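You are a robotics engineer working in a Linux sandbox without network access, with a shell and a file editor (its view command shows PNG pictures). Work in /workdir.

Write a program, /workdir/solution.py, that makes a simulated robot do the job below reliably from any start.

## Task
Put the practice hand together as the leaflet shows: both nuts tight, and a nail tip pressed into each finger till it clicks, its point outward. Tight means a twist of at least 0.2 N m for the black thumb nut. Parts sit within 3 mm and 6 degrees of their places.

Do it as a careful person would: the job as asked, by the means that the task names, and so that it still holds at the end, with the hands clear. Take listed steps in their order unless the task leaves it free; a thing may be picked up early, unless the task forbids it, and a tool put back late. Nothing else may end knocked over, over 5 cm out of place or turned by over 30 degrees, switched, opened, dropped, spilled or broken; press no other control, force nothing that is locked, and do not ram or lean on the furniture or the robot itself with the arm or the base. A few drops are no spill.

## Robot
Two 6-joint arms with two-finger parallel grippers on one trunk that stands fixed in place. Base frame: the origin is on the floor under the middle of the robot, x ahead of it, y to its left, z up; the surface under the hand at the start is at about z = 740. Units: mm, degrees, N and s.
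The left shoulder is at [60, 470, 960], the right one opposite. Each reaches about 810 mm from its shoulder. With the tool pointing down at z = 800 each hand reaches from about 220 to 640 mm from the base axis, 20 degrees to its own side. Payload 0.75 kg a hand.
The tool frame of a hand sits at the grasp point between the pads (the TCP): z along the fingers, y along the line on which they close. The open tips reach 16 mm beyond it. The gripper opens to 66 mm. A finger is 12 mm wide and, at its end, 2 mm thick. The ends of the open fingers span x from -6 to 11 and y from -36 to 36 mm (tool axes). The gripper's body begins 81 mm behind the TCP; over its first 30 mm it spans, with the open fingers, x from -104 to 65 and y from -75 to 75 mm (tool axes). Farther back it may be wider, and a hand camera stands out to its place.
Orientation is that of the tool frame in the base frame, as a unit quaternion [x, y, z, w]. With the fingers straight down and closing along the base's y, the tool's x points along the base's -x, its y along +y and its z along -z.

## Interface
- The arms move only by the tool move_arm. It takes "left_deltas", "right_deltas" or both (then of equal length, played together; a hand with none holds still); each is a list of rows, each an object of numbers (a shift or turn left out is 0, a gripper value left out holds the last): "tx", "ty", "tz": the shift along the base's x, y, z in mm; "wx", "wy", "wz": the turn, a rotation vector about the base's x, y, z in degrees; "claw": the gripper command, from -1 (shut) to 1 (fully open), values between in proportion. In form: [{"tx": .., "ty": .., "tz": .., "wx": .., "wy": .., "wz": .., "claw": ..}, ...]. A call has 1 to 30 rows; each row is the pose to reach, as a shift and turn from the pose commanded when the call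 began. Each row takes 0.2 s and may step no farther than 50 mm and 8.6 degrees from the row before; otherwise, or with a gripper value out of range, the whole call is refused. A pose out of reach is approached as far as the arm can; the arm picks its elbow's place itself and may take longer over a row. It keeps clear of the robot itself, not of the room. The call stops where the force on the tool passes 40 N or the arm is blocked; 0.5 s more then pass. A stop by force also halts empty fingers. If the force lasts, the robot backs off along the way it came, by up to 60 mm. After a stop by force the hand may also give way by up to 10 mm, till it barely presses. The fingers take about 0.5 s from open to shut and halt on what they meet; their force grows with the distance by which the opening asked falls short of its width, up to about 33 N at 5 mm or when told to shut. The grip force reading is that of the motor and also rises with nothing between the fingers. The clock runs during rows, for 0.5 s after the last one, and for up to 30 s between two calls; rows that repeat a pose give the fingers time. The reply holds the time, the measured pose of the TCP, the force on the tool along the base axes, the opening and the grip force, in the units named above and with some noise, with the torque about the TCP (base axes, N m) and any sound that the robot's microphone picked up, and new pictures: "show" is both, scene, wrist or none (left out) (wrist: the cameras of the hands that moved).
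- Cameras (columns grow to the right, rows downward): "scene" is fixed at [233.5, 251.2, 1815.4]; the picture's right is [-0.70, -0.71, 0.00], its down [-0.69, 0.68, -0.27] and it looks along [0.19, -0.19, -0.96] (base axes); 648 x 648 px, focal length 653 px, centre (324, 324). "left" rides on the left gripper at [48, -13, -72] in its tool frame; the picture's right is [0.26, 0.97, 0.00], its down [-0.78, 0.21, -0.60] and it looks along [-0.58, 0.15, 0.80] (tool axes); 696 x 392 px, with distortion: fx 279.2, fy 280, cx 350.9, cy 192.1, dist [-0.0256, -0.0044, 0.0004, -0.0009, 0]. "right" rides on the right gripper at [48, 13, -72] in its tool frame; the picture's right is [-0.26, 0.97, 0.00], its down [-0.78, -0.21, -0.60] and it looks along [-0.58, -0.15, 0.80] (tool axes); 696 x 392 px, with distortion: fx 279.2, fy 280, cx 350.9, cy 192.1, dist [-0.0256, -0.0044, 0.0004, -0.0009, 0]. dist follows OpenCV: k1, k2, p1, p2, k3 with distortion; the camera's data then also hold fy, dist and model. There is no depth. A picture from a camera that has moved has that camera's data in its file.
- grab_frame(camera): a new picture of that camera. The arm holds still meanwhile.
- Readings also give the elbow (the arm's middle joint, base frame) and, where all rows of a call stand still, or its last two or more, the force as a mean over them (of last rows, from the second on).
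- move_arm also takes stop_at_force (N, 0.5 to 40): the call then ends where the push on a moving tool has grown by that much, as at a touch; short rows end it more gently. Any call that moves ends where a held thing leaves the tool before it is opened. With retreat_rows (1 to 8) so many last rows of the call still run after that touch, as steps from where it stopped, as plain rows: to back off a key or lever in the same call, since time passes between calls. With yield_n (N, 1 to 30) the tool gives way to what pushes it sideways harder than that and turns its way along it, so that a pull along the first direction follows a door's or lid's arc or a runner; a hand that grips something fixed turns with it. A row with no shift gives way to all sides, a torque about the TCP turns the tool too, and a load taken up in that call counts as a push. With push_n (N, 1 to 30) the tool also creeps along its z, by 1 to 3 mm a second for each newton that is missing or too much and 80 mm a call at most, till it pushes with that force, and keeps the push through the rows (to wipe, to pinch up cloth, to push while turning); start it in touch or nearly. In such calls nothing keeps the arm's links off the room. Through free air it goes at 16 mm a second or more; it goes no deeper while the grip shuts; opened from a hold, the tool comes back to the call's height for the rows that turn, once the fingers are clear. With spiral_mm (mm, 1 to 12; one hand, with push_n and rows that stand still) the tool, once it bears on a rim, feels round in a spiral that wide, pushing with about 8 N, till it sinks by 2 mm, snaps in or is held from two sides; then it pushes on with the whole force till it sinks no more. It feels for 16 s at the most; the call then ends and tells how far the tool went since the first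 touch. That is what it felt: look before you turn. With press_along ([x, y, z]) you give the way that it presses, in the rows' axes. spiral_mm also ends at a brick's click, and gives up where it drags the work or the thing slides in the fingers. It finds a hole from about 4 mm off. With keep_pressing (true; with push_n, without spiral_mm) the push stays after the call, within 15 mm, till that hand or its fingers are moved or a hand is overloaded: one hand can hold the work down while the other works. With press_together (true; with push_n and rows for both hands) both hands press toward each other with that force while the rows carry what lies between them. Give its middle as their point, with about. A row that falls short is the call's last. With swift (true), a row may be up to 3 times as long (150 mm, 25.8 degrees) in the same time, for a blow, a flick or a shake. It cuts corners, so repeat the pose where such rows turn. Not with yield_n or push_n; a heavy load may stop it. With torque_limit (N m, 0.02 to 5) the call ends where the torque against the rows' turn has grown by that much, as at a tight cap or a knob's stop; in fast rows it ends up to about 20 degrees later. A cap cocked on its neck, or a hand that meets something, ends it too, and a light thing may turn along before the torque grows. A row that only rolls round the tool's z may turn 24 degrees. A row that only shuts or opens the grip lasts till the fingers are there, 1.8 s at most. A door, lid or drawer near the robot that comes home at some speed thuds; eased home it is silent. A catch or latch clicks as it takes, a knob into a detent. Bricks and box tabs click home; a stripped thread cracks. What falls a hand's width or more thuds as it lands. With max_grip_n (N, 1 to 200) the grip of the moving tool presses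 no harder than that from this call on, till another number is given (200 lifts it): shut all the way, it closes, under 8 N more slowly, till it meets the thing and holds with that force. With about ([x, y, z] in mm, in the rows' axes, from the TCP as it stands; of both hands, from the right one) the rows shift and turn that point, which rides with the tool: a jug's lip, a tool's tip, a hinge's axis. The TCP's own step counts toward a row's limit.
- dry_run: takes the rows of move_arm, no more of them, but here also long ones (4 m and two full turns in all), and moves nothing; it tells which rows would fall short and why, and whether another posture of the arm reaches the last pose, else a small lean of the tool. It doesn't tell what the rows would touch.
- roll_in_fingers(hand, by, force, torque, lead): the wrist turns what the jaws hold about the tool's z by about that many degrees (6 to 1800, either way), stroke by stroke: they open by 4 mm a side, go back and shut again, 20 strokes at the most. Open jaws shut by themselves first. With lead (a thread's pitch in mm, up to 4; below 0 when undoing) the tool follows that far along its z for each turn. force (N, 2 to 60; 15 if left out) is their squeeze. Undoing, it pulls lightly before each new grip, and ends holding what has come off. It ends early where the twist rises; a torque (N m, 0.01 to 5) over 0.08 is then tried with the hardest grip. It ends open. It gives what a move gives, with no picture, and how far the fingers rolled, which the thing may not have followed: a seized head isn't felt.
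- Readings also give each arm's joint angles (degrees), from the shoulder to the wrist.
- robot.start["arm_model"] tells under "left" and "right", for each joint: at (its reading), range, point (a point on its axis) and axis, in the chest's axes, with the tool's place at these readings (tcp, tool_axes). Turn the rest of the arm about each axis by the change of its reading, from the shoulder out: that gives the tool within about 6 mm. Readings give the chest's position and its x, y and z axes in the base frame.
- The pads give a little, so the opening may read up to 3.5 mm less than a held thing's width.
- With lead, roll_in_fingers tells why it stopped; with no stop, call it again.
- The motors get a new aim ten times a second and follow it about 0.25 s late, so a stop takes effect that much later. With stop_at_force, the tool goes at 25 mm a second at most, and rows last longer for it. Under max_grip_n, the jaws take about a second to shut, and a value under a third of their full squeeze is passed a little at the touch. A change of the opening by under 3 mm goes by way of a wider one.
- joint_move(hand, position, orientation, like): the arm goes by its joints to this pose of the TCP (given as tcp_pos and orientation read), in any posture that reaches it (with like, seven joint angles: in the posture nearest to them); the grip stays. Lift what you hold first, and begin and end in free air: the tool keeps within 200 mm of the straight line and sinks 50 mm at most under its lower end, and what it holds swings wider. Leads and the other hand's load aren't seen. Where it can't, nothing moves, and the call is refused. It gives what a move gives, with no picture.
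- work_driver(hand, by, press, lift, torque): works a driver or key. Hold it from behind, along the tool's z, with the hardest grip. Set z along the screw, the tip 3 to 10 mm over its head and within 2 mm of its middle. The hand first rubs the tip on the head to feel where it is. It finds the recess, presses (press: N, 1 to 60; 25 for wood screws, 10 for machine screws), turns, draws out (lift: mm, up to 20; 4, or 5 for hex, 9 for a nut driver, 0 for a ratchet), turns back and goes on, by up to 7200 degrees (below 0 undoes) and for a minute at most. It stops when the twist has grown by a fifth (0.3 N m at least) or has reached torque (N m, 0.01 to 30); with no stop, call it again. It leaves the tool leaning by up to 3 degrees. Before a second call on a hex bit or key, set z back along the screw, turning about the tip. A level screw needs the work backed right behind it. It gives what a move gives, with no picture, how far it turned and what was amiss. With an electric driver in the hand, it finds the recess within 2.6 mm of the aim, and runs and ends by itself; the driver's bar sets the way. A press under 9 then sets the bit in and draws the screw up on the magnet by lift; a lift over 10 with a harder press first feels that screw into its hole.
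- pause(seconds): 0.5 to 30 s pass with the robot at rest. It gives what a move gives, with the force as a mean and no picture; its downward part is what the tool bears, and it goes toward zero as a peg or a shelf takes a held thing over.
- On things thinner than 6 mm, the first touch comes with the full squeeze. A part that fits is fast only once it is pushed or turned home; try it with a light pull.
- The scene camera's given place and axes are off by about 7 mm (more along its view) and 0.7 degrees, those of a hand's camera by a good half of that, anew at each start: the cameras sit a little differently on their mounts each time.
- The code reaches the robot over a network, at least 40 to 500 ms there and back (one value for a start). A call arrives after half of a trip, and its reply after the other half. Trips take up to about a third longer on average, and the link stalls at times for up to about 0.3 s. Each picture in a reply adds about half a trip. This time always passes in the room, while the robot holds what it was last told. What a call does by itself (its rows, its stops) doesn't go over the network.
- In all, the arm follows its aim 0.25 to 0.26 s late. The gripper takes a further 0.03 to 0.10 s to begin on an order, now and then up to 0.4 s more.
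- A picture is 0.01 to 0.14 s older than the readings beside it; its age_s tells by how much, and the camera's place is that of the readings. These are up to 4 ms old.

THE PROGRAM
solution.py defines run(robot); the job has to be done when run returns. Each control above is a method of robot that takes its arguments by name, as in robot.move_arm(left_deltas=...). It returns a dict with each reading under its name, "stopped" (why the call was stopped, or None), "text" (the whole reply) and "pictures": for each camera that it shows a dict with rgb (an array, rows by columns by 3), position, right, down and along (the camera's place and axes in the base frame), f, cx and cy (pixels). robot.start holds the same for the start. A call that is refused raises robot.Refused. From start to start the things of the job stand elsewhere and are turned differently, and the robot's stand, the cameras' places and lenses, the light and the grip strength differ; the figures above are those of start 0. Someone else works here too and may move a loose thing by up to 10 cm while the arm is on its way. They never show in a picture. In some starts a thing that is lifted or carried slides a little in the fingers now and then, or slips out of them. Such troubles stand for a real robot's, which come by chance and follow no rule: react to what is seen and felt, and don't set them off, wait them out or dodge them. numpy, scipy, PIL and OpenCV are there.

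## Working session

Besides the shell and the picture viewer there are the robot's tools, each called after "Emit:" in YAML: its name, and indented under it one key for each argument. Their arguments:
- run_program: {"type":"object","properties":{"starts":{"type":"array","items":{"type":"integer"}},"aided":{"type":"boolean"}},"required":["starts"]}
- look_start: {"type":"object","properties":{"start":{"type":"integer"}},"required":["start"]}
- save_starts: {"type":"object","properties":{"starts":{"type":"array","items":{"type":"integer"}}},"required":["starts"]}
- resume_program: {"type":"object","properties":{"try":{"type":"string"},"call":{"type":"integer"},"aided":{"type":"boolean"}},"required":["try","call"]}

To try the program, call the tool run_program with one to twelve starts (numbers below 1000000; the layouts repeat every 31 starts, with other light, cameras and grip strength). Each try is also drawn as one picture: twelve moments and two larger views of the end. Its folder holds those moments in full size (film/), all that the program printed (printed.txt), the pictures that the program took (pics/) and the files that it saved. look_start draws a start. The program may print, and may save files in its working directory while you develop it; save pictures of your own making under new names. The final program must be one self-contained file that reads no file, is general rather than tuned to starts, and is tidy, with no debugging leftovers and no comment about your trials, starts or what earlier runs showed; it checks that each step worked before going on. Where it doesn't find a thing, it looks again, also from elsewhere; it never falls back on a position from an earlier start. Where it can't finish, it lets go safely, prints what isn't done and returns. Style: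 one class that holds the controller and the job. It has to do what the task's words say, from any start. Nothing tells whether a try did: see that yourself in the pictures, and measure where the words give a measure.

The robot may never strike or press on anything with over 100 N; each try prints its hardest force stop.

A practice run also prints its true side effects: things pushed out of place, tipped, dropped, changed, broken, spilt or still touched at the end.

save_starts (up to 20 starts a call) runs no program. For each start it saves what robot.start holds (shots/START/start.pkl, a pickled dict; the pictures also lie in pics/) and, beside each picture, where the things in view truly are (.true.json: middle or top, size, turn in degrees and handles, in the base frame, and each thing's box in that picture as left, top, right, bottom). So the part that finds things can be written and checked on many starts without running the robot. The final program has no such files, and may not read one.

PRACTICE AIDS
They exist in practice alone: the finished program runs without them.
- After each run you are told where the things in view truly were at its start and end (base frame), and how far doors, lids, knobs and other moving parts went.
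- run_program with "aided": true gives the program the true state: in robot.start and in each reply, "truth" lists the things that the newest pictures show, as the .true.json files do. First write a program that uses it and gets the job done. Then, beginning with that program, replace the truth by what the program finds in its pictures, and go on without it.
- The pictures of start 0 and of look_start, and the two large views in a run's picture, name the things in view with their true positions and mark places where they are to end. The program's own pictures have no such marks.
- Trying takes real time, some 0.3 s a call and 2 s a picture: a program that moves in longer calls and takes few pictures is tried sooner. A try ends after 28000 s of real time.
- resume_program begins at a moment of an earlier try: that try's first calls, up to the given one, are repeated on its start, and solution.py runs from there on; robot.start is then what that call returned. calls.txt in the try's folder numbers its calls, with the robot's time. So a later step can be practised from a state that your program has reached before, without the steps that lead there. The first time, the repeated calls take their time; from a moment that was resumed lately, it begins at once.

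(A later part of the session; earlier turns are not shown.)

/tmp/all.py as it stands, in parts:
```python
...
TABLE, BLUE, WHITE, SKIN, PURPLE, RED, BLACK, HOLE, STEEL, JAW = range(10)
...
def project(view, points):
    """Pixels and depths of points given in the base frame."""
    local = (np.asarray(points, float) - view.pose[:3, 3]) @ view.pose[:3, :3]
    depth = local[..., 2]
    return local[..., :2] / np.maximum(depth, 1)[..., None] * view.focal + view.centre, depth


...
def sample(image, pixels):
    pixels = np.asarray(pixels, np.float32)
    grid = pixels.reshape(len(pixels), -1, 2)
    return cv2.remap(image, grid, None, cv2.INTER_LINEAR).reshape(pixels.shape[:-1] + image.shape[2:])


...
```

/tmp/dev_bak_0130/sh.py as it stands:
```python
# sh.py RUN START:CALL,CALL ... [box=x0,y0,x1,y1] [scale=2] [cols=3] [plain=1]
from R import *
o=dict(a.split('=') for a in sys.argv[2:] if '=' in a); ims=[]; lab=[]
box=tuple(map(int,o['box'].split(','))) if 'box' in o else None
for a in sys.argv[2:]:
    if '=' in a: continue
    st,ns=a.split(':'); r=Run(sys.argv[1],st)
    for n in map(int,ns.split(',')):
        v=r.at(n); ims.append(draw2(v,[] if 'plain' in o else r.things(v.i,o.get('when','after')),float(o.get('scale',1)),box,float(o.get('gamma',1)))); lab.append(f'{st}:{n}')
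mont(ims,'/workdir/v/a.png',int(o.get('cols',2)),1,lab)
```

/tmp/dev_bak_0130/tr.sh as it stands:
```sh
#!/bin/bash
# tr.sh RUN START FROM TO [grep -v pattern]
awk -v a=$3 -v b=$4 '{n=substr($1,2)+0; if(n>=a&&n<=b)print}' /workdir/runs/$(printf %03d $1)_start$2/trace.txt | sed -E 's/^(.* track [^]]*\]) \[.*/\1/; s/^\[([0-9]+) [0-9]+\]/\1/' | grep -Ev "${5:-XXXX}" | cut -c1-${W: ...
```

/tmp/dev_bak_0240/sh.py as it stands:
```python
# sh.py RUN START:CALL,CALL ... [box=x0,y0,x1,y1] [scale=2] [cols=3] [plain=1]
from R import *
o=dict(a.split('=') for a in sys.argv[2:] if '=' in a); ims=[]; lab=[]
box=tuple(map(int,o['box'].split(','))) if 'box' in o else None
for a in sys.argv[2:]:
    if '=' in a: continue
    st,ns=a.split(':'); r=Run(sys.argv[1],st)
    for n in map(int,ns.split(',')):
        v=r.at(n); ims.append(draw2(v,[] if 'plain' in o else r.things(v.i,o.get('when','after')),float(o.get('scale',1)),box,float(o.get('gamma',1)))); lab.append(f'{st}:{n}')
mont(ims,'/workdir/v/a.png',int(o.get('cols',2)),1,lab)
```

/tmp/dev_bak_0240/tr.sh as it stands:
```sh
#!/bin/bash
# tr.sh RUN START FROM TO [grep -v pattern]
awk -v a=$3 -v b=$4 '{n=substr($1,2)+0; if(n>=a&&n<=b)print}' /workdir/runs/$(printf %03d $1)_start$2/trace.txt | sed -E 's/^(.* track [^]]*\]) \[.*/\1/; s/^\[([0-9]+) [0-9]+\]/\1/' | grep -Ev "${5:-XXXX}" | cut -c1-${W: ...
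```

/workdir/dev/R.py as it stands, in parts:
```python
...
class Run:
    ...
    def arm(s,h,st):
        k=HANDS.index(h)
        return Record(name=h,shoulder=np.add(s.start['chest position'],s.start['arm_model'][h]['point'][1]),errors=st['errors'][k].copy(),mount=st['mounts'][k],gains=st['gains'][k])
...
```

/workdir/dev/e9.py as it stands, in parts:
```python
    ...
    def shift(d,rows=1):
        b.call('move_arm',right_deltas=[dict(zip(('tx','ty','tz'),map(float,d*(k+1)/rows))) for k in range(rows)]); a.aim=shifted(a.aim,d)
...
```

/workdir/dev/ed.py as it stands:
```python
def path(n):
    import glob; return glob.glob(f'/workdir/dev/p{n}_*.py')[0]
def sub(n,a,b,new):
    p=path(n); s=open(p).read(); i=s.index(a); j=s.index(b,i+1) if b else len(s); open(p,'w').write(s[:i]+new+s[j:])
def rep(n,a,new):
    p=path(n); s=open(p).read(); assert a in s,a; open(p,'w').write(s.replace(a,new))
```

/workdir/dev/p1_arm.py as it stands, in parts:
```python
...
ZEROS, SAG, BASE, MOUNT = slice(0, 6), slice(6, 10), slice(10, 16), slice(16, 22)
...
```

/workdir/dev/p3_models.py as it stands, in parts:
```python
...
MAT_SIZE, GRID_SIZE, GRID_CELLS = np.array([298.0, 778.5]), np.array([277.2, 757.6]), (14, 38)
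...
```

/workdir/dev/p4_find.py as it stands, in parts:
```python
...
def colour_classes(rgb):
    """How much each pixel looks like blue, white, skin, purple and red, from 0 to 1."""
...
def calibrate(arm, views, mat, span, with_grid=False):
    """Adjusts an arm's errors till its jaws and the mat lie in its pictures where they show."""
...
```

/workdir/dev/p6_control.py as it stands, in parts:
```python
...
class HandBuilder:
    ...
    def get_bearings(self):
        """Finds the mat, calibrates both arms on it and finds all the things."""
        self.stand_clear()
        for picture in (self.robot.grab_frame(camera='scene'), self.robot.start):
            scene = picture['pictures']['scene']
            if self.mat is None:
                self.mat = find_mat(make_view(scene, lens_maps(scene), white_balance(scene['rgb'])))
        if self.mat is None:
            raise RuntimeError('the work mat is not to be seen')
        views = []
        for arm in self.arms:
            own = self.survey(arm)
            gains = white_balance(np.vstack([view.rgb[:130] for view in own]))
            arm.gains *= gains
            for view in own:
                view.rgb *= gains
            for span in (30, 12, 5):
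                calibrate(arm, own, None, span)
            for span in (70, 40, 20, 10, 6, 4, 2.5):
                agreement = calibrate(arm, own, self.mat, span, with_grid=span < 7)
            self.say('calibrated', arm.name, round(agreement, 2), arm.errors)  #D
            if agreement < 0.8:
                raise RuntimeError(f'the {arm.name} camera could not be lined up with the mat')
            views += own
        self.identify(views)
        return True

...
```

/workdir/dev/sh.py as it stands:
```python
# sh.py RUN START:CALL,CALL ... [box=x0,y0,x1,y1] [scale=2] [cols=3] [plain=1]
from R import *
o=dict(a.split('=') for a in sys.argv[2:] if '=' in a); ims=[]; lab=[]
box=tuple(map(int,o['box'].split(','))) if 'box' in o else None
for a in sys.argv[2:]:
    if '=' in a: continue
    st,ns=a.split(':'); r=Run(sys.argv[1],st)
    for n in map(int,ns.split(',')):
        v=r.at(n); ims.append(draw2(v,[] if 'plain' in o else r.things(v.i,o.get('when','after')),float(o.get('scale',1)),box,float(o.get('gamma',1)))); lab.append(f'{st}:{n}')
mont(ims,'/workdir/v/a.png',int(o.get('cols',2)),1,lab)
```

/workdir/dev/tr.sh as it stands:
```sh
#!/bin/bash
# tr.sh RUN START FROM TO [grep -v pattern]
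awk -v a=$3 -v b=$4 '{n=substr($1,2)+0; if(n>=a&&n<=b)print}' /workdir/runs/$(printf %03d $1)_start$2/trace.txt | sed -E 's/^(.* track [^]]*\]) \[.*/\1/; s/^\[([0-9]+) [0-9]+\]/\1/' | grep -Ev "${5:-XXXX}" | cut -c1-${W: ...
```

View /workdir/v/a.png

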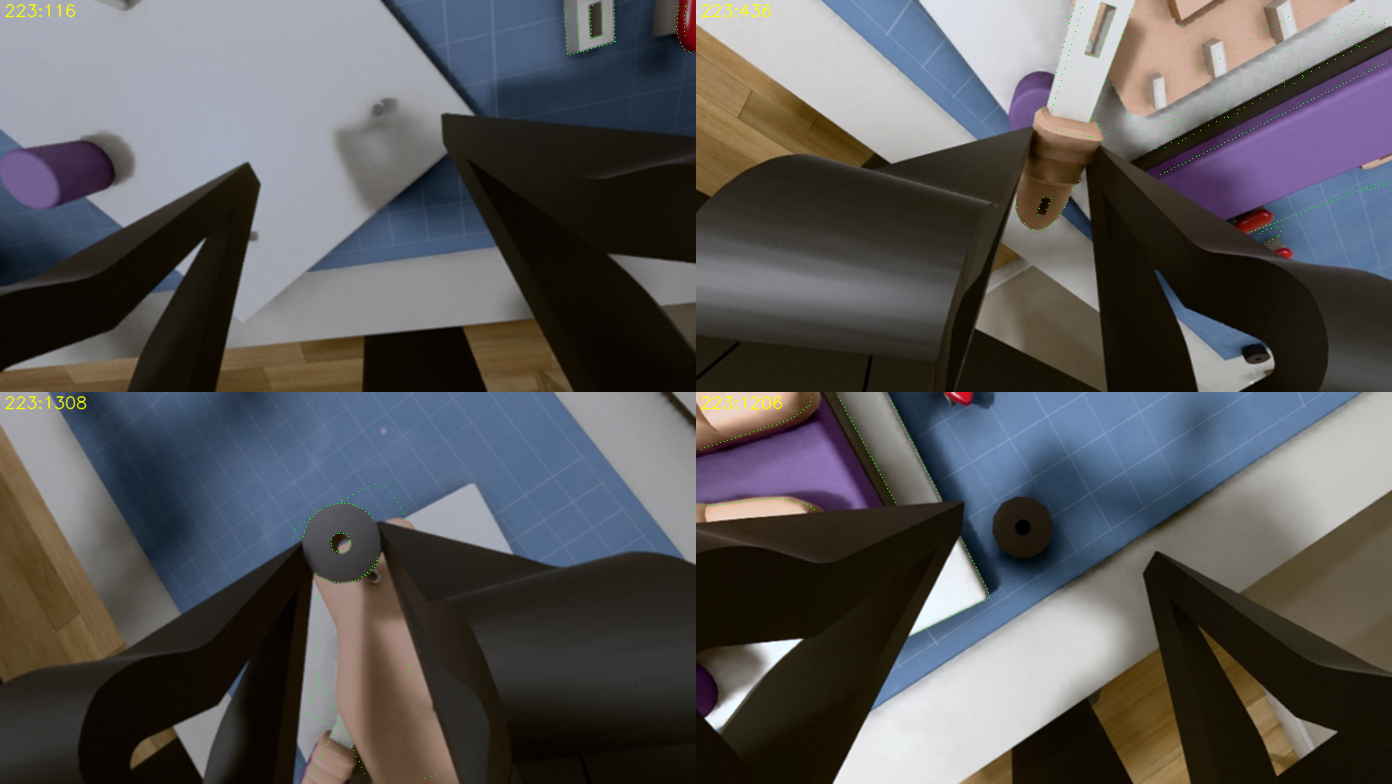

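```bash
cd /workdir/dev; sed -n '1,/^def fit/p' p2_vision.py; sed -n '/^def place_view/,/^$/p' p4_find.py
```

```text
# ---------------------------------------------------------------- fitting shapes to pictures

TABLE, BLUE, WHITE, SKIN, PURPLE, RED, BLACK, HOLE, STEEL, JAW = range(10)
TINTS = np.array([[170, 170, 170], [85, 115, 155], [200, 200, 200], [205, 160, 138], [105, 72, 150],
                  [165, 30, 38], [35, 35, 38], [25, 22, 22], [110, 110, 110], [18, 18, 18]], float)


def contrast_table():
    """For each pair of tints: the colour direction that tells them apart whatever the shading, and how well."""
    step = TINTS[:, None] - TINTS[None]
    grey = step.mean(axis=2, keepdims=True)
    dark = TINTS.max(axis=1) < 50
    share = np.where(dark[:, None] | dark[None], 1.0, 0.08)[..., None]
    table = unit(step - grey + share * grey + 1e-6)
    either_way = (norm(step - grey, axis=2) < 15) & (dark[:, None] == dark[None])
    table[either_way] = 3 ** -0.5
    return table, np.where(either_way, np.where(dark, 0.08, 0.4), 1)


CONTRAST, PLAINNESS = contrast_table()


def shape(*pieces):
    """A rigid body made of convex pieces, each given as (tint, corner points)."""
    planes, starts, ends, faces, owner = [], [], [], [], []
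    for index, (_, points) in enumerate(pieces):
        hull = ConvexHull(points)
        starts.append(sum(map(len, planes)))
        planes.append(np.unique(hull.equations.round(4), axis=0))
        face, slot = np.nonzero(hull.neighbors > np.arange(len(hull.neighbors))[:, None])
        pair = np.stack([hull.equations[face, :3], hull.equations[hull.neighbors[face, slot], :3]], axis=1)
        corners = np.stack([hull.simplices[face, (slot + 1) % 3], hull.simplices[face, (slot + 2) % 3]], axis=1)
        for (a, b), normals in zip(hull.points[corners], pair):
            if normals[0] @ normals[1] < 0.99999:
                cuts = np.linspace(a, b, int(norm(b - a) / 12) + 2)
                ends += zip(cuts[:-1], cuts[1:])
                faces += [normals] * (len(cuts) - 1)
                owner += [index] * (len(cuts) - 1)
    points = np.vstack([points for _, points in pieces])
    middle = (points.min(axis=0) + points.max(axis=0)) / 2
    return Record(pieces=pieces, planes=np.vstack(planes).astype(np.float32), starts=np.array(starts),
                  ends=np.array(ends), faces=np.array(faces), owner=np.array(owner),
                  tints=np.array([tint for tint, _ in pieces]), points=points,
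                  samples=np.unique(np.vstack(ends + [corners.mean(axis=0) for _, corners in pieces]).round(), axis=0),
                  middle=middle, half=np.ptp(points, axis=0) / 2, radius=norm(points - middle, axis=1).max())


def project(view, points):
    """Pixels and depths of points given in the base frame."""
    local = (np.asarray(points, float) - view.pose[:3, 3]) @ view.pose[:3, :3]
    depth = local[..., 2]
    return local[..., :2] / np.maximum(depth, 1)[..., None] * view.focal + view.centre, depth


def rays(view, pixels):
    """Lines of sight through pixels, scaled to a depth of one."""
    plane = (np.asarray(pixels, float) - view.centre) / view.focal
    return np.concatenate([plane, np.ones_like(plane[..., :1])], axis=-1) @ view.pose[:3, :3].T


def on_level(view, pixels, height):
    sight = rays(view, pixels)
    reach = (height - view.pose[2, 3]) / np.minimum(sight[..., 2:], -1e-3)
    return view.pose[:3, 3] + sight * reach


def sample(image, pixels):
    pixels = np.asarray(pixels, np.float32)
    grid = pixels.reshape(len(pixels), -1, 2)
    return cv2.remap(image, grid, None, cv2.INTER_LINEAR).reshape(pixels.shape[:-1] + image.shape[2:])


def cast(view, pixels, bodies):
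    """For each pixel: depth, body, piece and tint of the nearest of the (shape, pose) bodies."""
    sight, eye = rays(view, pixels), view.pose[:3, 3]
    heading = unit(sight)
    depth = np.full(len(sight), np.inf)
    body, piece, tint = np.full(len(sight), -1), np.full(len(sight), -1), np.full(len(sight), TABLE)
    for index, (form, frame) in enumerate(bodies):
        offset = carry(frame, form.middle) - eye
        near = np.nonzero(offset @ offset - np.maximum(heading @ offset, 0) ** 2 < form.radius ** 2)[0]
        if not len(near):
            continue
        gap = -(form.planes[:, :3] @ carry(inverse(frame), eye) + form.planes[:, 3]).astype(np.float32)
        slope = (sight[near] @ frame[:3, :3]).astype(np.float32) @ form.planes[:, :3].T
        slope[slope == 0] = 1e-9
        reach = gap / slope
        enter = np.maximum.reduceat(np.where(slope < 0, reach, 0), form.starts, axis=1)
        leave = np.minimum.reduceat(np.where(slope > 0, reach, 1e9), form.starts, axis=1)
        enter[enter >= leave] = np.inf
        closer = enter.min(axis=1) < depth[near]
        near, first = near[closer], enter.argmin(axis=1)[closer]
        depth[near], body[near], piece[near] = enter.min(axis=1)[closer], index, first
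        tint[near] = form.tints[first]
    return depth, body, piece, tint


def outline(view, form, frame, others, count=260):
    """Points on the edges of a body that ought to show in the picture, or None."""
    eye = carry(inverse(frame), view.pose[:3, 3])
    facing = np.einsum('ijk,ik->ij', form.faces, unit(eye - form.ends[:, 0]))
    rim = (facing[:, 0] > 0) != (facing[:, 1] > 0)
    sharp = np.einsum('ij,ij->i', form.faces[:, 0], form.faces[:, 1]) < 0.3
    crease = sharp & (facing.min(axis=1) > 0) & (form.faces[:, :, 2].max(axis=1) > 0.9)
    crease &= ~np.isin(form.tints[form.owner], (HOLE, JAW, STEEL))
    corners, depth = project(view, carry(frame, form.ends))
    size = np.array(view.rgb.shape[1::-1])
    framed = ((corners > -30) & (corners < size + 30)).all(axis=(1, 2)) & (depth.min(axis=1) > 20)
    chosen = np.nonzero((rim | crease) & framed)[0]
    if not len(chosen):
        return None
    length = norm(corners[chosen, 1] - corners[chosen, 0], axis=1) + 1e-9
    total = np.cumsum(length)
    marks = np.arange(0.5, total[-1], max(2.0, total[-1] / count))
    if not len(marks):
        return None
    slot = np.searchsorted(total, marks)
    edge, part = chosen[slot], ((total[slot] - marks) / length[slot])[:, None]
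    points = form.ends[edge, 0] * part + form.ends[edge, 1] * (1 - part)
    pixels, depth = project(view, carry(frame, points))
    normal = unit(corners[edge, 1] - corners[edge, 0]) @ [[0, 1], [-1, 0]]
    faces = form.faces[edge]
    top = faces[np.arange(len(edge)), faces[:, :, 2].argmax(axis=1)]
    outward = faces.sum(axis=1) - crease[edge, None] * 2 * top
    beyond = project(view, carry(frame, points + 0.1 * outward))[0] - pixels
    normal *= np.where((beyond * normal).sum(axis=1) < 0, -1, 1)[:, None]
    found = cast(view, np.vstack([pixels - 0.4 * normal, pixels + 1.5 * normal]), [(form, frame)] + others)
    (_, far), (body, next_body), (piece, next_piece), (tint, next_tint) = (np.split(a, 2) for a in found)
    same_piece = (next_body == 0) & (next_piece == piece)
    keep = (body == 0) & (piece == form.owner[edge]) & (crease[edge] == same_piece)
    keep &= same_piece | (far > depth - 4)
    keep &= same_piece | (tint != next_tint) | (far > depth + 6)
    keep &= sample(view.clear, pixels) > 0.99
    if keep.sum() < 6:
        return None
    # An upright white face takes on the colour of what it stands on.
    upright = faces[np.arange(len(edge)), facing[edge].argmax(axis=1)] @ frame[2, :3] < 0.5
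    next_tint[upright & (tint == WHITE) & (next_tint == BLUE)] = WHITE
    return Record(points=points[keep], pixels=pixels[keep], normal=normal[keep], piece=piece[keep],
                  tint=tint[keep], colour=CONTRAST[tint, next_tint][keep], plain=PLAINNESS[tint, next_tint][keep])


def peaks(response, steps, floor):
    """Places and heights of the three best maxima of each row."""
    left, middle, right = response[:, :-2], response[:, 1:-1], response[:, 2:]
    height = np.where((middle > left) & (middle >= right) & (middle > floor), middle, 0)
    place = steps[1:-1] + 0.5 * (right - left) / np.maximum(2 * middle - left - right, 1e-6) * (steps[1] - steps[0])
    best = np.argsort(-height, axis=1)[:, :3]
    height, place = np.take_along_axis(height, best, 1), np.take_along_axis(place, best, 1)
    return np.where(height > 0, place, 1e3), height


def cross_sections(view, marks, span, sides):
    """Steps across each mark, the colours met there and whether the picture is clear there."""
    steps = np.arange(-span - 1.5, span + 1.6, 0.5)
    across = marks.pixels[:, None] + steps[:, None] * marks.normal[:, None]
    along = (marks.normal @ [[0, 1], [-1, 0]])[:, None]
    colours = sum(sample(view.rgb, across + side * along) for side in sides) / len(sides)
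    return steps, colours, sample(view.clear, across) > 0.99


def find_edges(view, marks, span):
    """Looks across each mark for the colour step that belongs there."""
    steps, colours, clear = cross_sections(view, marks, span, (-1, 0, 1))
    profile = np.einsum('ijk,ik->ij', colours, marks.colour)
    drop = profile[:, :-4] + profile[:, 1:-3] - profile[:, 3:-1] - profile[:, 4:]
    drop = np.where(marks.plain[:, None] < 1, abs(drop), drop) * clear[:, 2:-2]
    marks.offset, height = peaks(drop, steps[2:-2], 7.0)
    marks.trust = np.minimum(height / 20, 1) * (height / np.maximum(height[:, :1], 1e-6)) ** 1.5
    marks.trust *= np.where(marks.plain < 1, 0.6, 1)[:, None]
    return marks


def equations(view, marks, frame, about, width):
    """Normal equations for the twist about a point that puts a body's marks on the edges found."""
    rows = np.arange(len(marks.points))
    points = carry(frame, marks.points)
    pixels, depth = project(view, points)
    miss = marks.offset - ((pixels - marks.pixels) * marks.normal).sum(axis=1)[:, None]
    weight = marks.trust / (1 + (miss / width) ** 2) ** 2
    best = weight.argmax(axis=1)
    marks.miss = miss[rows, best]
    plane = (pixels - view.centre) / view.focal
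    pull = np.c_[marks.normal, -(marks.normal * plane).sum(axis=1)] @ view.pose[:3, :3].T
    pull *= (view.focal / np.maximum(depth, 20))[:, None]
    slopes = np.c_[pull, np.cross(points - about, pull) * RAD]
    weighted = slopes.T * weight[rows, best] * min(1, 120 / len(rows)) / max(1, width) ** 2
    return weighted @ slopes, weighted @ marks.miss


def fit(views, form, prior, spread, others=(), spans=(10, 4, 2.5)):
def place_view(view, arm):
    """Gives a hand camera's picture its true pose, and blanks the jaws in it."""
    view.tool = true_tool(arm.shoulder, arm.errors, view.joints)
    view.pose = view.tool @ camera_mount(arm, arm.errors)
    covered = np.ones(view.clear.shape, np.uint8)
    covered[1:-1, 1:-1] = 0
    for form, frame in jaw_bodies(view.tool, view.opening, JAWS + JAW_BASES):
        corners = project(view, carry(frame, form.points))[0]
        cv2.fillConvexPoly(covered, cv2.convexHull(corners.round().astype(np.int32)), 1)
    view.clear = 1 - cv2.dilate(covered, np.ones((7, 7), np.uint8)).astype(np.float32)
```

```bash
cd /workdir/dev; python3 sh.py 34 223:116,179,623,625,1206,1308 cols=2 when=before; W=130 bash tr.sh 34 223 621 645
```

```text
621 track dome 0.83 138 [0.14 0.51 -0.56 0.28 0.07 0.03]
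621 crept [-0.69 -0.05 0.67]
621 track rest 1.0 50 [-1.21 0.17 -0.03 0.02 0.01 0.02]
623 track dome 0.89 138 [-0.04 0.23 -0.19 -0.06 0.17 -0.01]
623 crept [-0.96 0. 0.88]
623 track rest 0.47 76 [-0.2 0.02 0.14 0.03 0. 0.13]
625 track dome 0.83 137 [0. 0.15 0.04 -0.27 0.05 0.01]
625 crept [-1.14 0.02 1.]
625 track rest 0.2 97 [0.11 0.37 0.01 0.01 -0. -0.06]
627 track dome 0.84 139 [0.03 0.1 -0.37 0.34 0.02 0.06]
627 crept [-1.25 0.05 1.11]
627 track rest 0.38 78 [-0.45 0.29 0.09 -0.02 -0.05 0.04]
629 track dome 0.88 138 [0. 0.01 -0.08 0.13 0.12 -0.]
629 crept [-1.26 0.04 1.11]
631 track dome 0.88 139 [0. 0.05 -0.12 0.14 0.01 0.02]
631 crept [-1.31 0.06 1.13]
631 track rest 0.94 34 [-0.5 0.06 -0.05 -0.01 0. -0.12]
633 track dome 0.84 135 [0.04 0.03 -0.42 0.46 -0.11 0.03]
633 crept [-1.34 0.04 1.22]
633 track rest 1.0 52 [-0.24 0.03 -0.02 0.01 0. -0.01]
639 approach [2.3 -0.9 -6.9] [1.8 -0.2 -2.5] [2.1 -0.4 0.9] [2.3 -0.3 1.2] [1.3 -0.1 1.1] [-0.3 -0.6 0.]
640 enter [-0.32 -0.32 27.49] [-6.5 6.7 0.2]
641 press 3 [-0.32 -0.32 27.49] -> [-0.04 -0.53 27.32] [3.5 -2.9 8.] 58.5
642 press 3.5 [-0.04 -0.53 27.32] -> [-0.04 -0.53 27.32] [2. -1.5 6.8] 58.5
645 track dome 0.83 138 [0.01 0.08 -0.24 0.26 -0. 0.01]
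645 crept [-1.43 0.05 1.26]
645 track rest 1.0 48 [0.17 -0.02 -0.06 0. -0. -0.02]
```

View /workdir/v/a.png

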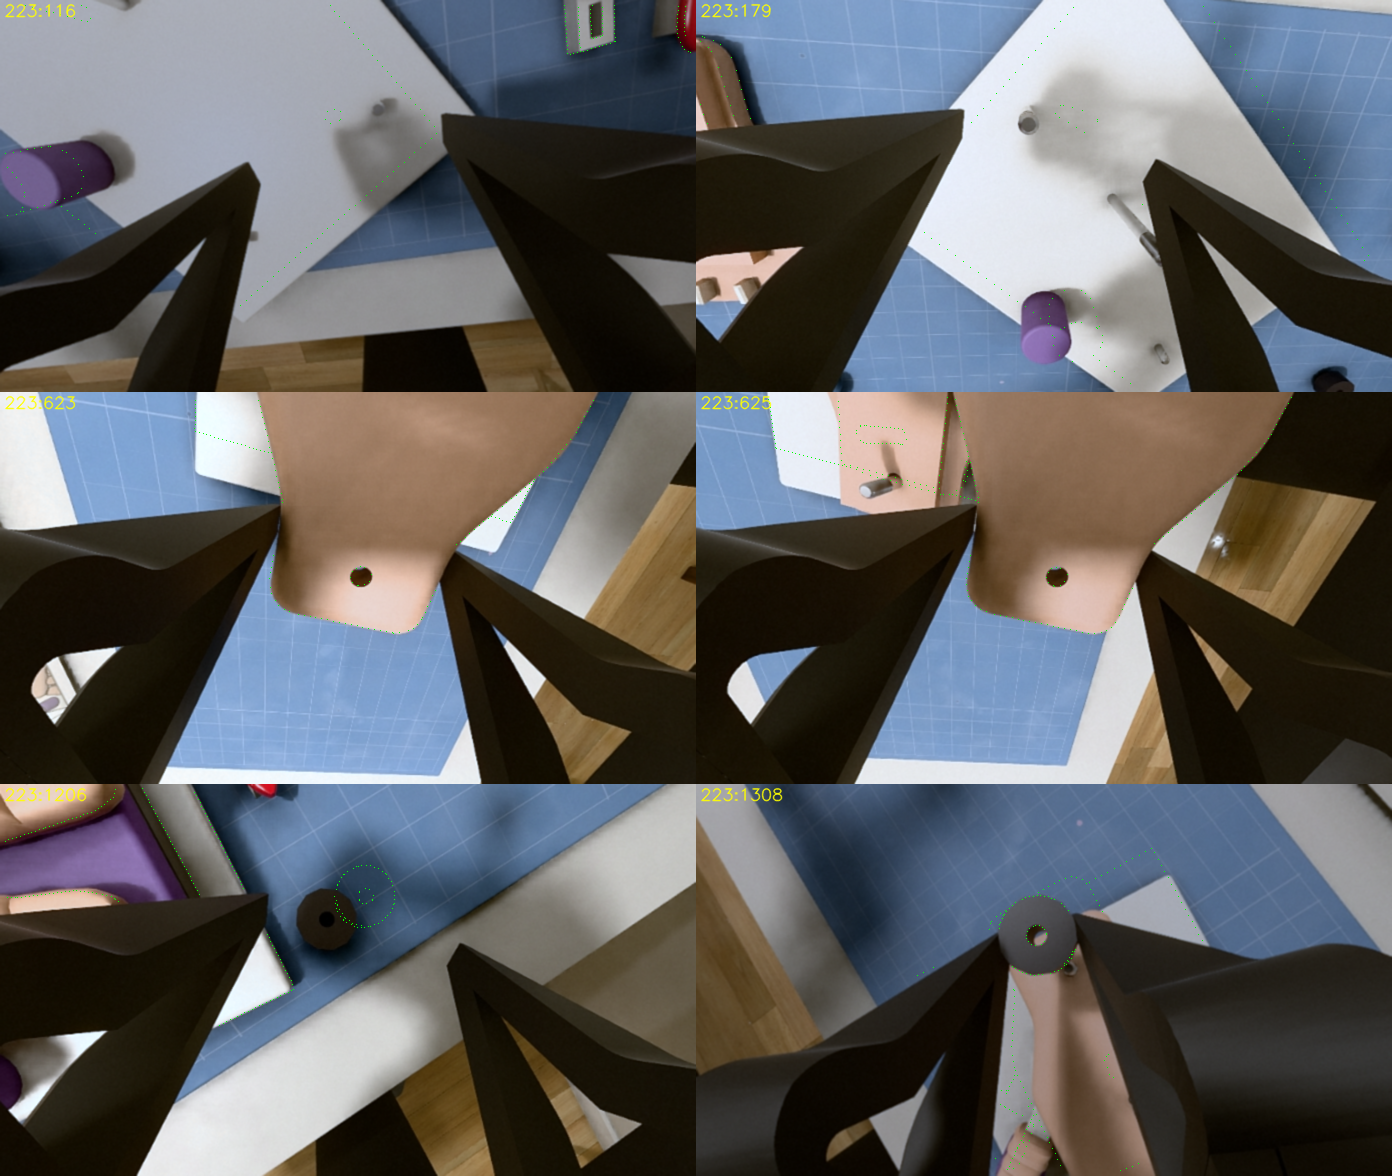

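```bash
cd /workdir/dev; sed -n '/^def find_mat/,/^def place_view/p' p4_find.py | head -120; sed -n '/^def calibrate/,/^def [a-z_]*(/p' p4_find.py | head -70; python3 - <<'EOF'
from R import *
np.set_printoptions(precision=1,suppress=True,linewidth=200)
E=[]
for run in (26,28,29,32,34):
  for d in sorted(glob.glob(f'/workdir/runs/{run:03d}_start*')):
    import re
    T=[l for l in open(d+'/trace.txt') if 'calibrated' in l][-2:]
    e=[np.array(re.findall(r'\[([^]]*)\]',l)[1].split(),float) for l in T]
    E.append([int(d.split('start')[1]),*e[0][[0,10,11,15]],*e[1][[0,10,11,15]]])
E=np.array(E); print(E[:,1:].mean(0),E[:,1:].std(0)); print(E[-12:]); print(np.sort(E[:,3]-E[:,7]))
EOF
```

```text
def find_mat(view):
    """The pose of the middle of the mat's top, from a picture that shows most of it."""
    blue = colour_classes(view.rgb * np.float32([1.1, 1, 1]))[BLUE] * (view.rgb[..., 2] > 50)
    cells = np.stack(np.meshgrid(np.arange(-400, 400, 5), np.arange(-700, 700, 5), 0), axis=-1)[:, :, 0]
    best, guess = 0.2, None
    for yaw in range(-30, 31, 2):
        frame = flat(500, 0, MAT_TOP, yaw)
        share = cv2.blur(sample(blue, project(view, carry(frame, cells))[0]), tuple((MAT_SIZE / 5).astype(int)))
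        if share.max() > best:
            best, guess = share.max(), frame @ pose(cells.reshape(-1, 3)[share.argmax()])
    if guess is None:
        return None
    return fit([view], MAT, guess, loose(40, 40, 0.001, 0.001, 0.001, 4), spans=(25, 10, 5)).pose


def grid_marks(view, mat, span):
    """Marks on the lines printed on the mat, with the light ridges found beside them."""
    points, ways = [], []
    for axis in (0, 1):
        ticks = [np.linspace(-size / 2, size / 2, 2 * cells + 1)[int(index == axis)::2]
                 for index, (size, cells) in enumerate(zip(GRID_SIZE, GRID_CELLS))]
        points.append(np.stack(np.meshgrid(*ticks, 0), axis=-1).reshape(-1, 3))
        ways.append(np.tile(np.eye(3)[axis], (len(points[-1]), 1)))
    points, ways = np.vstack(points), np.vstack(ways)
    pixels, depth = project(view, carry(mat, points))
    steep = unit(view.pose[:3, 3] - carry(mat, points))[:, 2] > 0.6
    keep = steep & (depth > 30) & (sample(view.clear, pixels) > 0.99)
    if keep.sum() < 10:
        return None
    along = project(view, carry(mat, points + ways))[0] - pixels
    marks = Record(points=points[keep], pixels=pixels[keep], normal=unit(along[keep]) @ [[0, 1], [-1, 0]])
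    steps, colours, clear = cross_sections(view, marks, span, np.linspace(-5, 5, 7))
    light = colours.mean(axis=2)
    bare = ((colour_classes(colours)[BLUE] > 0.5) & clear).all(axis=1, keepdims=True)
    ridge = light[:, 3:-3] - (light[:, :-6] + light[:, 6:]) / 2
    marks.offset, height = peaks(ridge * bare, steps[3:-3], 1.0)
    marks.trust = np.minimum(height / 5, 1) * height / np.maximum(height[:, :1], 1e-6)
    return marks


def calibrate(arm, views, mat, span, with_grid=False):
    """Adjusts an arm's errors till its jaws and the mat lie in its pictures where they show."""
    mat_marks, jaw_marks = [], []
    for view in views:
        close = Record(**vars(view))
        close.pose, close.clear = camera_mount(arm, arm.errors), np.ones_like(view.clear)
        for form, frame in jaw_bodies(pose(), view.opening, JAWS):
            marks = outline(close, form, frame, jaw_bodies(pose(), view.opening, JAW_BASES), 100)
            if marks:
                jaw_marks.append((close, find_edges(close, marks, min(span, 4) if mat is not None else span), frame))
        place_view(view, arm)
        if mat is not None:
            marks = outline(view, MAT, mat, [])
            lines = with_grid and grid_marks(view, mat, span)
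            mat_marks += [(view, found) for found in (marks and find_edges(view, marks, span), lines) if found]
    for width in span * np.array([0.9, 0.6, 0.45, 0.35]):
        terms = []
        for view, marks, frame in jaw_marks:
            view.pose = camera_mount(arm, arm.errors)
            slopes = np.eye(len(arm.errors))[MOUNT]
            terms.append((slopes, len(jaw_marks) * loose(0.2, 0.2, 0.2, 0.2, 0.2, 0.2),
                          *equations(view, marks, frame, view.pose[:3, 3], width if mat is None else 1.2)))
        for view, marks in mat_marks:
            view.pose, slopes = camera_slopes(arm, arm.errors, view.joints)
            terms.append((slopes, VIEW_SLACK, *equations(view, marks, mat, view.pose[:3, 3], width)))
        certainty = np.diag(ERROR_SIGMAS ** -2)
        pull = -certainty @ arm.errors
        for slopes, slack, own_certainty, own_pull in terms:
            damped = slopes.T @ np.linalg.inv(np.eye(6) + own_certainty @ slack)
            certainty, pull = certainty + damped @ own_certainty @ slopes, pull - damped @ own_pull
        arm.errors += np.linalg.solve(certainty, pull)
    return np.mean([np.mean(abs(marks.miss[marks.trust[:, 0] > 0.5]) < 1.5) for _, marks in mat_marks
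                    if marks.trust.max() > 0.5] or 0)


def place_view(view, arm):
def calibrate(arm, views, mat, span, with_grid=False):
    """Adjusts an arm's errors till its jaws and the mat lie in its pictures where they show."""
    mat_marks, jaw_marks = [], []
    for view in views:
        close = Record(**vars(view))
        close.pose, close.clear = camera_mount(arm, arm.errors), np.ones_like(view.clear)
        for form, frame in jaw_bodies(pose(), view.opening, JAWS):
            marks = outline(close, form, frame, jaw_bodies(pose(), view.opening, JAW_BASES), 100)
            if marks:
                jaw_marks.append((close, find_edges(close, marks, min(span, 4) if mat is not None else span), frame))
        place_view(view, arm)
        if mat is not None:
            marks = outline(view, MAT, mat, [])
            lines = with_grid and grid_marks(view, mat, span)
            mat_marks += [(view, found) for found in (marks and find_edges(view, marks, span), lines) if found]
    for width in span * np.array([0.9, 0.6, 0.45, 0.35]):
        terms = []
        for view, marks, frame in jaw_marks:
            view.pose = camera_mount(arm, arm.errors)
            slopes = np.eye(len(arm.errors))[MOUNT]
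            terms.append((slopes, len(jaw_marks) * loose(0.2, 0.2, 0.2, 0.2, 0.2, 0.2),
                          *equations(view, marks, frame, view.pose[:3, 3], width if mat is None else 1.2)))
        for view, marks in mat_marks:
            view.pose, slopes = camera_slopes(arm, arm.errors, view.joints)
            terms.append((slopes, VIEW_SLACK, *equations(view, marks, mat, view.pose[:3, 3], width)))
        certainty = np.diag(ERROR_SIGMAS ** -2)
        pull = -certainty @ arm.errors
        for slopes, slack, own_certainty, own_pull in terms:
            damped = slopes.T @ np.linalg.inv(np.eye(6) + own_certainty @ slack)
            certainty, pull = certainty + damped @ own_certainty @ slopes, pull - damped @ own_pull
        arm.errors += np.linalg.solve(certainty, pull)
    return np.mean([np.mean(abs(marks.miss[marks.trust[:, 0] > 0.5]) < 1.5) for _, marks in mat_marks
                    if marks.trust.max() > 0.5] or 0)


def place_view(view, arm):
[-0.   3.3  2.1 -0.   0.   2.6  1.3  0.1] [ 0.3 12.9 10.1  0.7  0.3 13.8  9.4  0.6]
[[219.    0.    5.8  -1.3   0.   -0.4  -1.4  -5.1  -0.9]
 [220.   -0.3   1.1   3.7  -0.8  -0.   -7.5   6.6  -0. ]
 [221.    0.3  20.6   8.7   0.8   0.1  18.9   5.4   0.1]
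 [223.    0.3 -21.1  19.7   0.7  -0.4 -32.1  -5.3  -0.8]
 [224.    0.1   1.4   1.9   0.2  -0.3  -0.9  -3.4  -0.6]
 [226.    0.3   0.7  13.1   0.6  -0.    6.2   8.8  -0.1]
 [228.   -0.1  -8.3 -22.2  -0.1   0.    4.7 -21.3   0.1]
 [231.   -0.4  28.8  15.6  -0.9  -0.1  15.6  18.4  -0.2]
 [233.   -0.2   2.9  -2.9  -0.6  -0.1 -10.6  -2.5  -0.3]
 [235.    0.4  -1.4   4.    0.9  -0.   -1.1   0.2  -0. ]
 [236.    0.6   7.8  -2.6   1.3   0.3  12.7  -6.    0.6]
 [237.   -0.1   1.4   8.6  -0.2   0.2   5.1   9.7   0.4]]
[-7.3 -7.  -4.8 -4.5 -4.4 -4.2 -4.1 -3.8 -3.6 -3.4 -3.2 -3.1 -3.  -2.9 -2.8 -2.7 -2.1 -2.  -1.7 -1.5 -1.3 -1.1 -0.8 -0.4 -0.2 -0.2  0.   0.3  0.3  0.4  0.4  0.8  1.   1.2  1.3  1.5  2.3  2.5  2.9
  3.1  3.1  3.3  3.4  3.5  3.5  3.8  3.8  3.8  3.9  3.9  4.   4.1  4.1  4.3  4.4  4.9  5.3  5.5  5.6 24.9]
```

```bash
cd /workdir/dev; sed -n '/^def colour_classes/,/^$/p' p4_find.py; grep -n "GRID_SIZE" p3_models.py; python3 - <<'EOF'
from ed import *
rep(4,"def place_view(view, arm):",'''def miscount(views, mat):
    """By how many whole cells of its grid the mat lies off its place in the pictures, as a shift."""
    cell, steps = GRID_SIZE / GRID_CELLS, np.linspace(-1, 1, 30)
    rim = np.vstack([np.c_[steps, np.full(30, side)][:, ::order] for side in (-1, 1) for order in (-1, 1)])
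    shifts = np.array([(x, y) for x in (0, -1, 1) for y in (0, -1, 1, -2, 2)]) * cell
    scores = 0
    for view in views:
        inner, outer = (project(view, (rim * (MAT_SIZE / 2 + margin) + shifts[:, None]) @ mat[:3, :2].T + mat[:3, 3])[0]
                        for margin in (-5, 7))
        blue = colour_classes(sample(view.rgb, inner))[BLUE] - colour_classes(sample(view.rgb, outer))[BLUE]
        scores += (blue * sample(view.clear, inner) * sample(view.clear, outer)).sum(axis=1)
    miscount.scores = scores  #D
    return mat[:3, :2] @ shifts[np.argmax(scores)]


def place_view(view, arm):''')
rep(6,"""            for span in (70, 40, 20, 10, 6, 4, 2.5):
                agreement = calibrate(arm, own, self.mat, span, with_grid=span < 7)
""","""            for span in (70, 40, 20, 10, 6, 4):
                calibrate(arm, own, self.mat, span, with_grid=span < 7)
            arm.errors[BASE][:3] -= miscount(own, self.mat)
            for span in (4, 2.5):
                agreement = calibrate(arm, own, self.mat, span, with_grid=True)
""")
EOF
sed -n '/^def base_error/,/^$/p' p1_arm.py
cat > t50.py <<'EOF'
from R import *
for run in sys.argv[1:]:
  for d in sorted(glob.glob(f'/workdir/runs/{int(run):03d}_start*')):
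    st=d.split('start')[1]; r=Run(int(run),st); vs=[r.view(i) for i in r.idx[:24]]; out=[]
    for own in (vs[:12],vs[12:]):
        s=miscount(own,r.cal['mat']); sc=np.sort(miscount.scores); out.append(f'{s[:2].round()} {sc[-1]-sc[-2]:.0f}')
    print(st,*out,end=' | ')
EOF
python3 t50.py 34 32 29 28
```

```text
def colour_classes(rgb):
    """How much each pixel looks like blue, white, skin, purple and red, from 0 to 1."""
    red, green, blue = np.moveaxis(np.log(np.maximum(rgb, 0) + np.maximum(rgb - 200, 0) ** 2 / 70 + 12), -1, 0)

7:MAT_SIZE, GRID_SIZE, GRID_CELLS = np.array([298.0, 778.5]), np.array([277.2, 757.6]), (14, 38)
def base_error(shoulder, errors):
    return twisted(pose(shoulder), errors[BASE]) @ pose(-shoulder)

219 [0. 0.] 111 [0. 0.] 123 | 220 [0. 0.] 133 [0. 0.] 112 | 221 [0. 0.] 101 [0. 0.] 135 | 223 [ 0. 20.] 49 [0. 0.] 117 | 224 [0. 0.] 95 [0. 0.] 123 | 226 [0. 0.] 86 [0. 0.] 108 | 228 [0. 0.] 160 [0. 0.] 143 | 231 [0. 0.] 107 [0. 0.] 129 | 233 [0. 0.] 154 [0. 0.] 140 | 235 [0. 0.] 147 [0. 0.] 145 | 236 [0. 0.] 131 [0. 0.] 97 | 237 [0. 0.] 95 [0. 0.] 152 | 122 [0. 0.] 120 [0. 0.] 94 | 124 [0. 0.] 96 [0. 0.] 140 | 125 [0. 0.] 126 [0. 0.] 122 | 129 [0. 0.] 111 [0. 0.] 83 | 131 [0. 0.] 99 [0. 0.] 126 | 132 [0. 0.] 109 [0. 0.] 94 | 134 [0. 0.] 99 [0. 0.] 137 | 136 [0. 0.] 77 [0. 0.] 125 | 137 [0. 0.] 88 [0. 0.] 85 | 139 [0. 0.] 163 [0. 0.] 153 | 140 [0. 0.] 156 [0. 0.] 117 | 178 [0. 0.] 133 [0. 0.] 149 | 35 [0. 0.] 102 [0. 0.] 114 | 40 [0. 0.] 96 [0. 0.] 119 | 42 [0. 0.] 161 [0. 0.] 124 | 50 [0. 0.] 112 [0. 0.] 76 | 51 [0. 0.] 117 [0. 0.] 146 | 52 [0. 0.] 111 [0. 0.] 125 | 53 [0. 0.] 74 [0. 0.] 110 | 55 [0. 0.] 139 [0. 0.] 107 | 56 [0. 0.] 79 [0. 0.] 102 | 59 [0. 0.] 109 [0. 0.] 117 | 61 [0. 0.] 144 [0. 0.] 160 | 65 [0. 0.] 119 [0. 0.] 113 | 17 [0.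 0.] 89 [0. 0.] 157 | 18 [0. 0.] 144 [0. 0.] 154 | 20 [0. 0.] 85 [0. 0.] 152 | 21 [0. 0.] 111 [0. 0.] 115 | 22 [0. 0.] 70 [0. 0.] 130 | 24 [0. 0.] 121 [0. 0.] 116 | 25 [0. 0.] 58 [0. 0.] 93 | 26 [0. 0.] 132 [0. 0.] 123 | 27 [0. 0.] 106 [0. 0.] 131 | 28 [0. 0.] 121 [0. 0.] 111 | 30 [0. 0.] 173 [0. 0.] 168 | 34 [0. 0.] 115 [0. 0.] 126 | 
```

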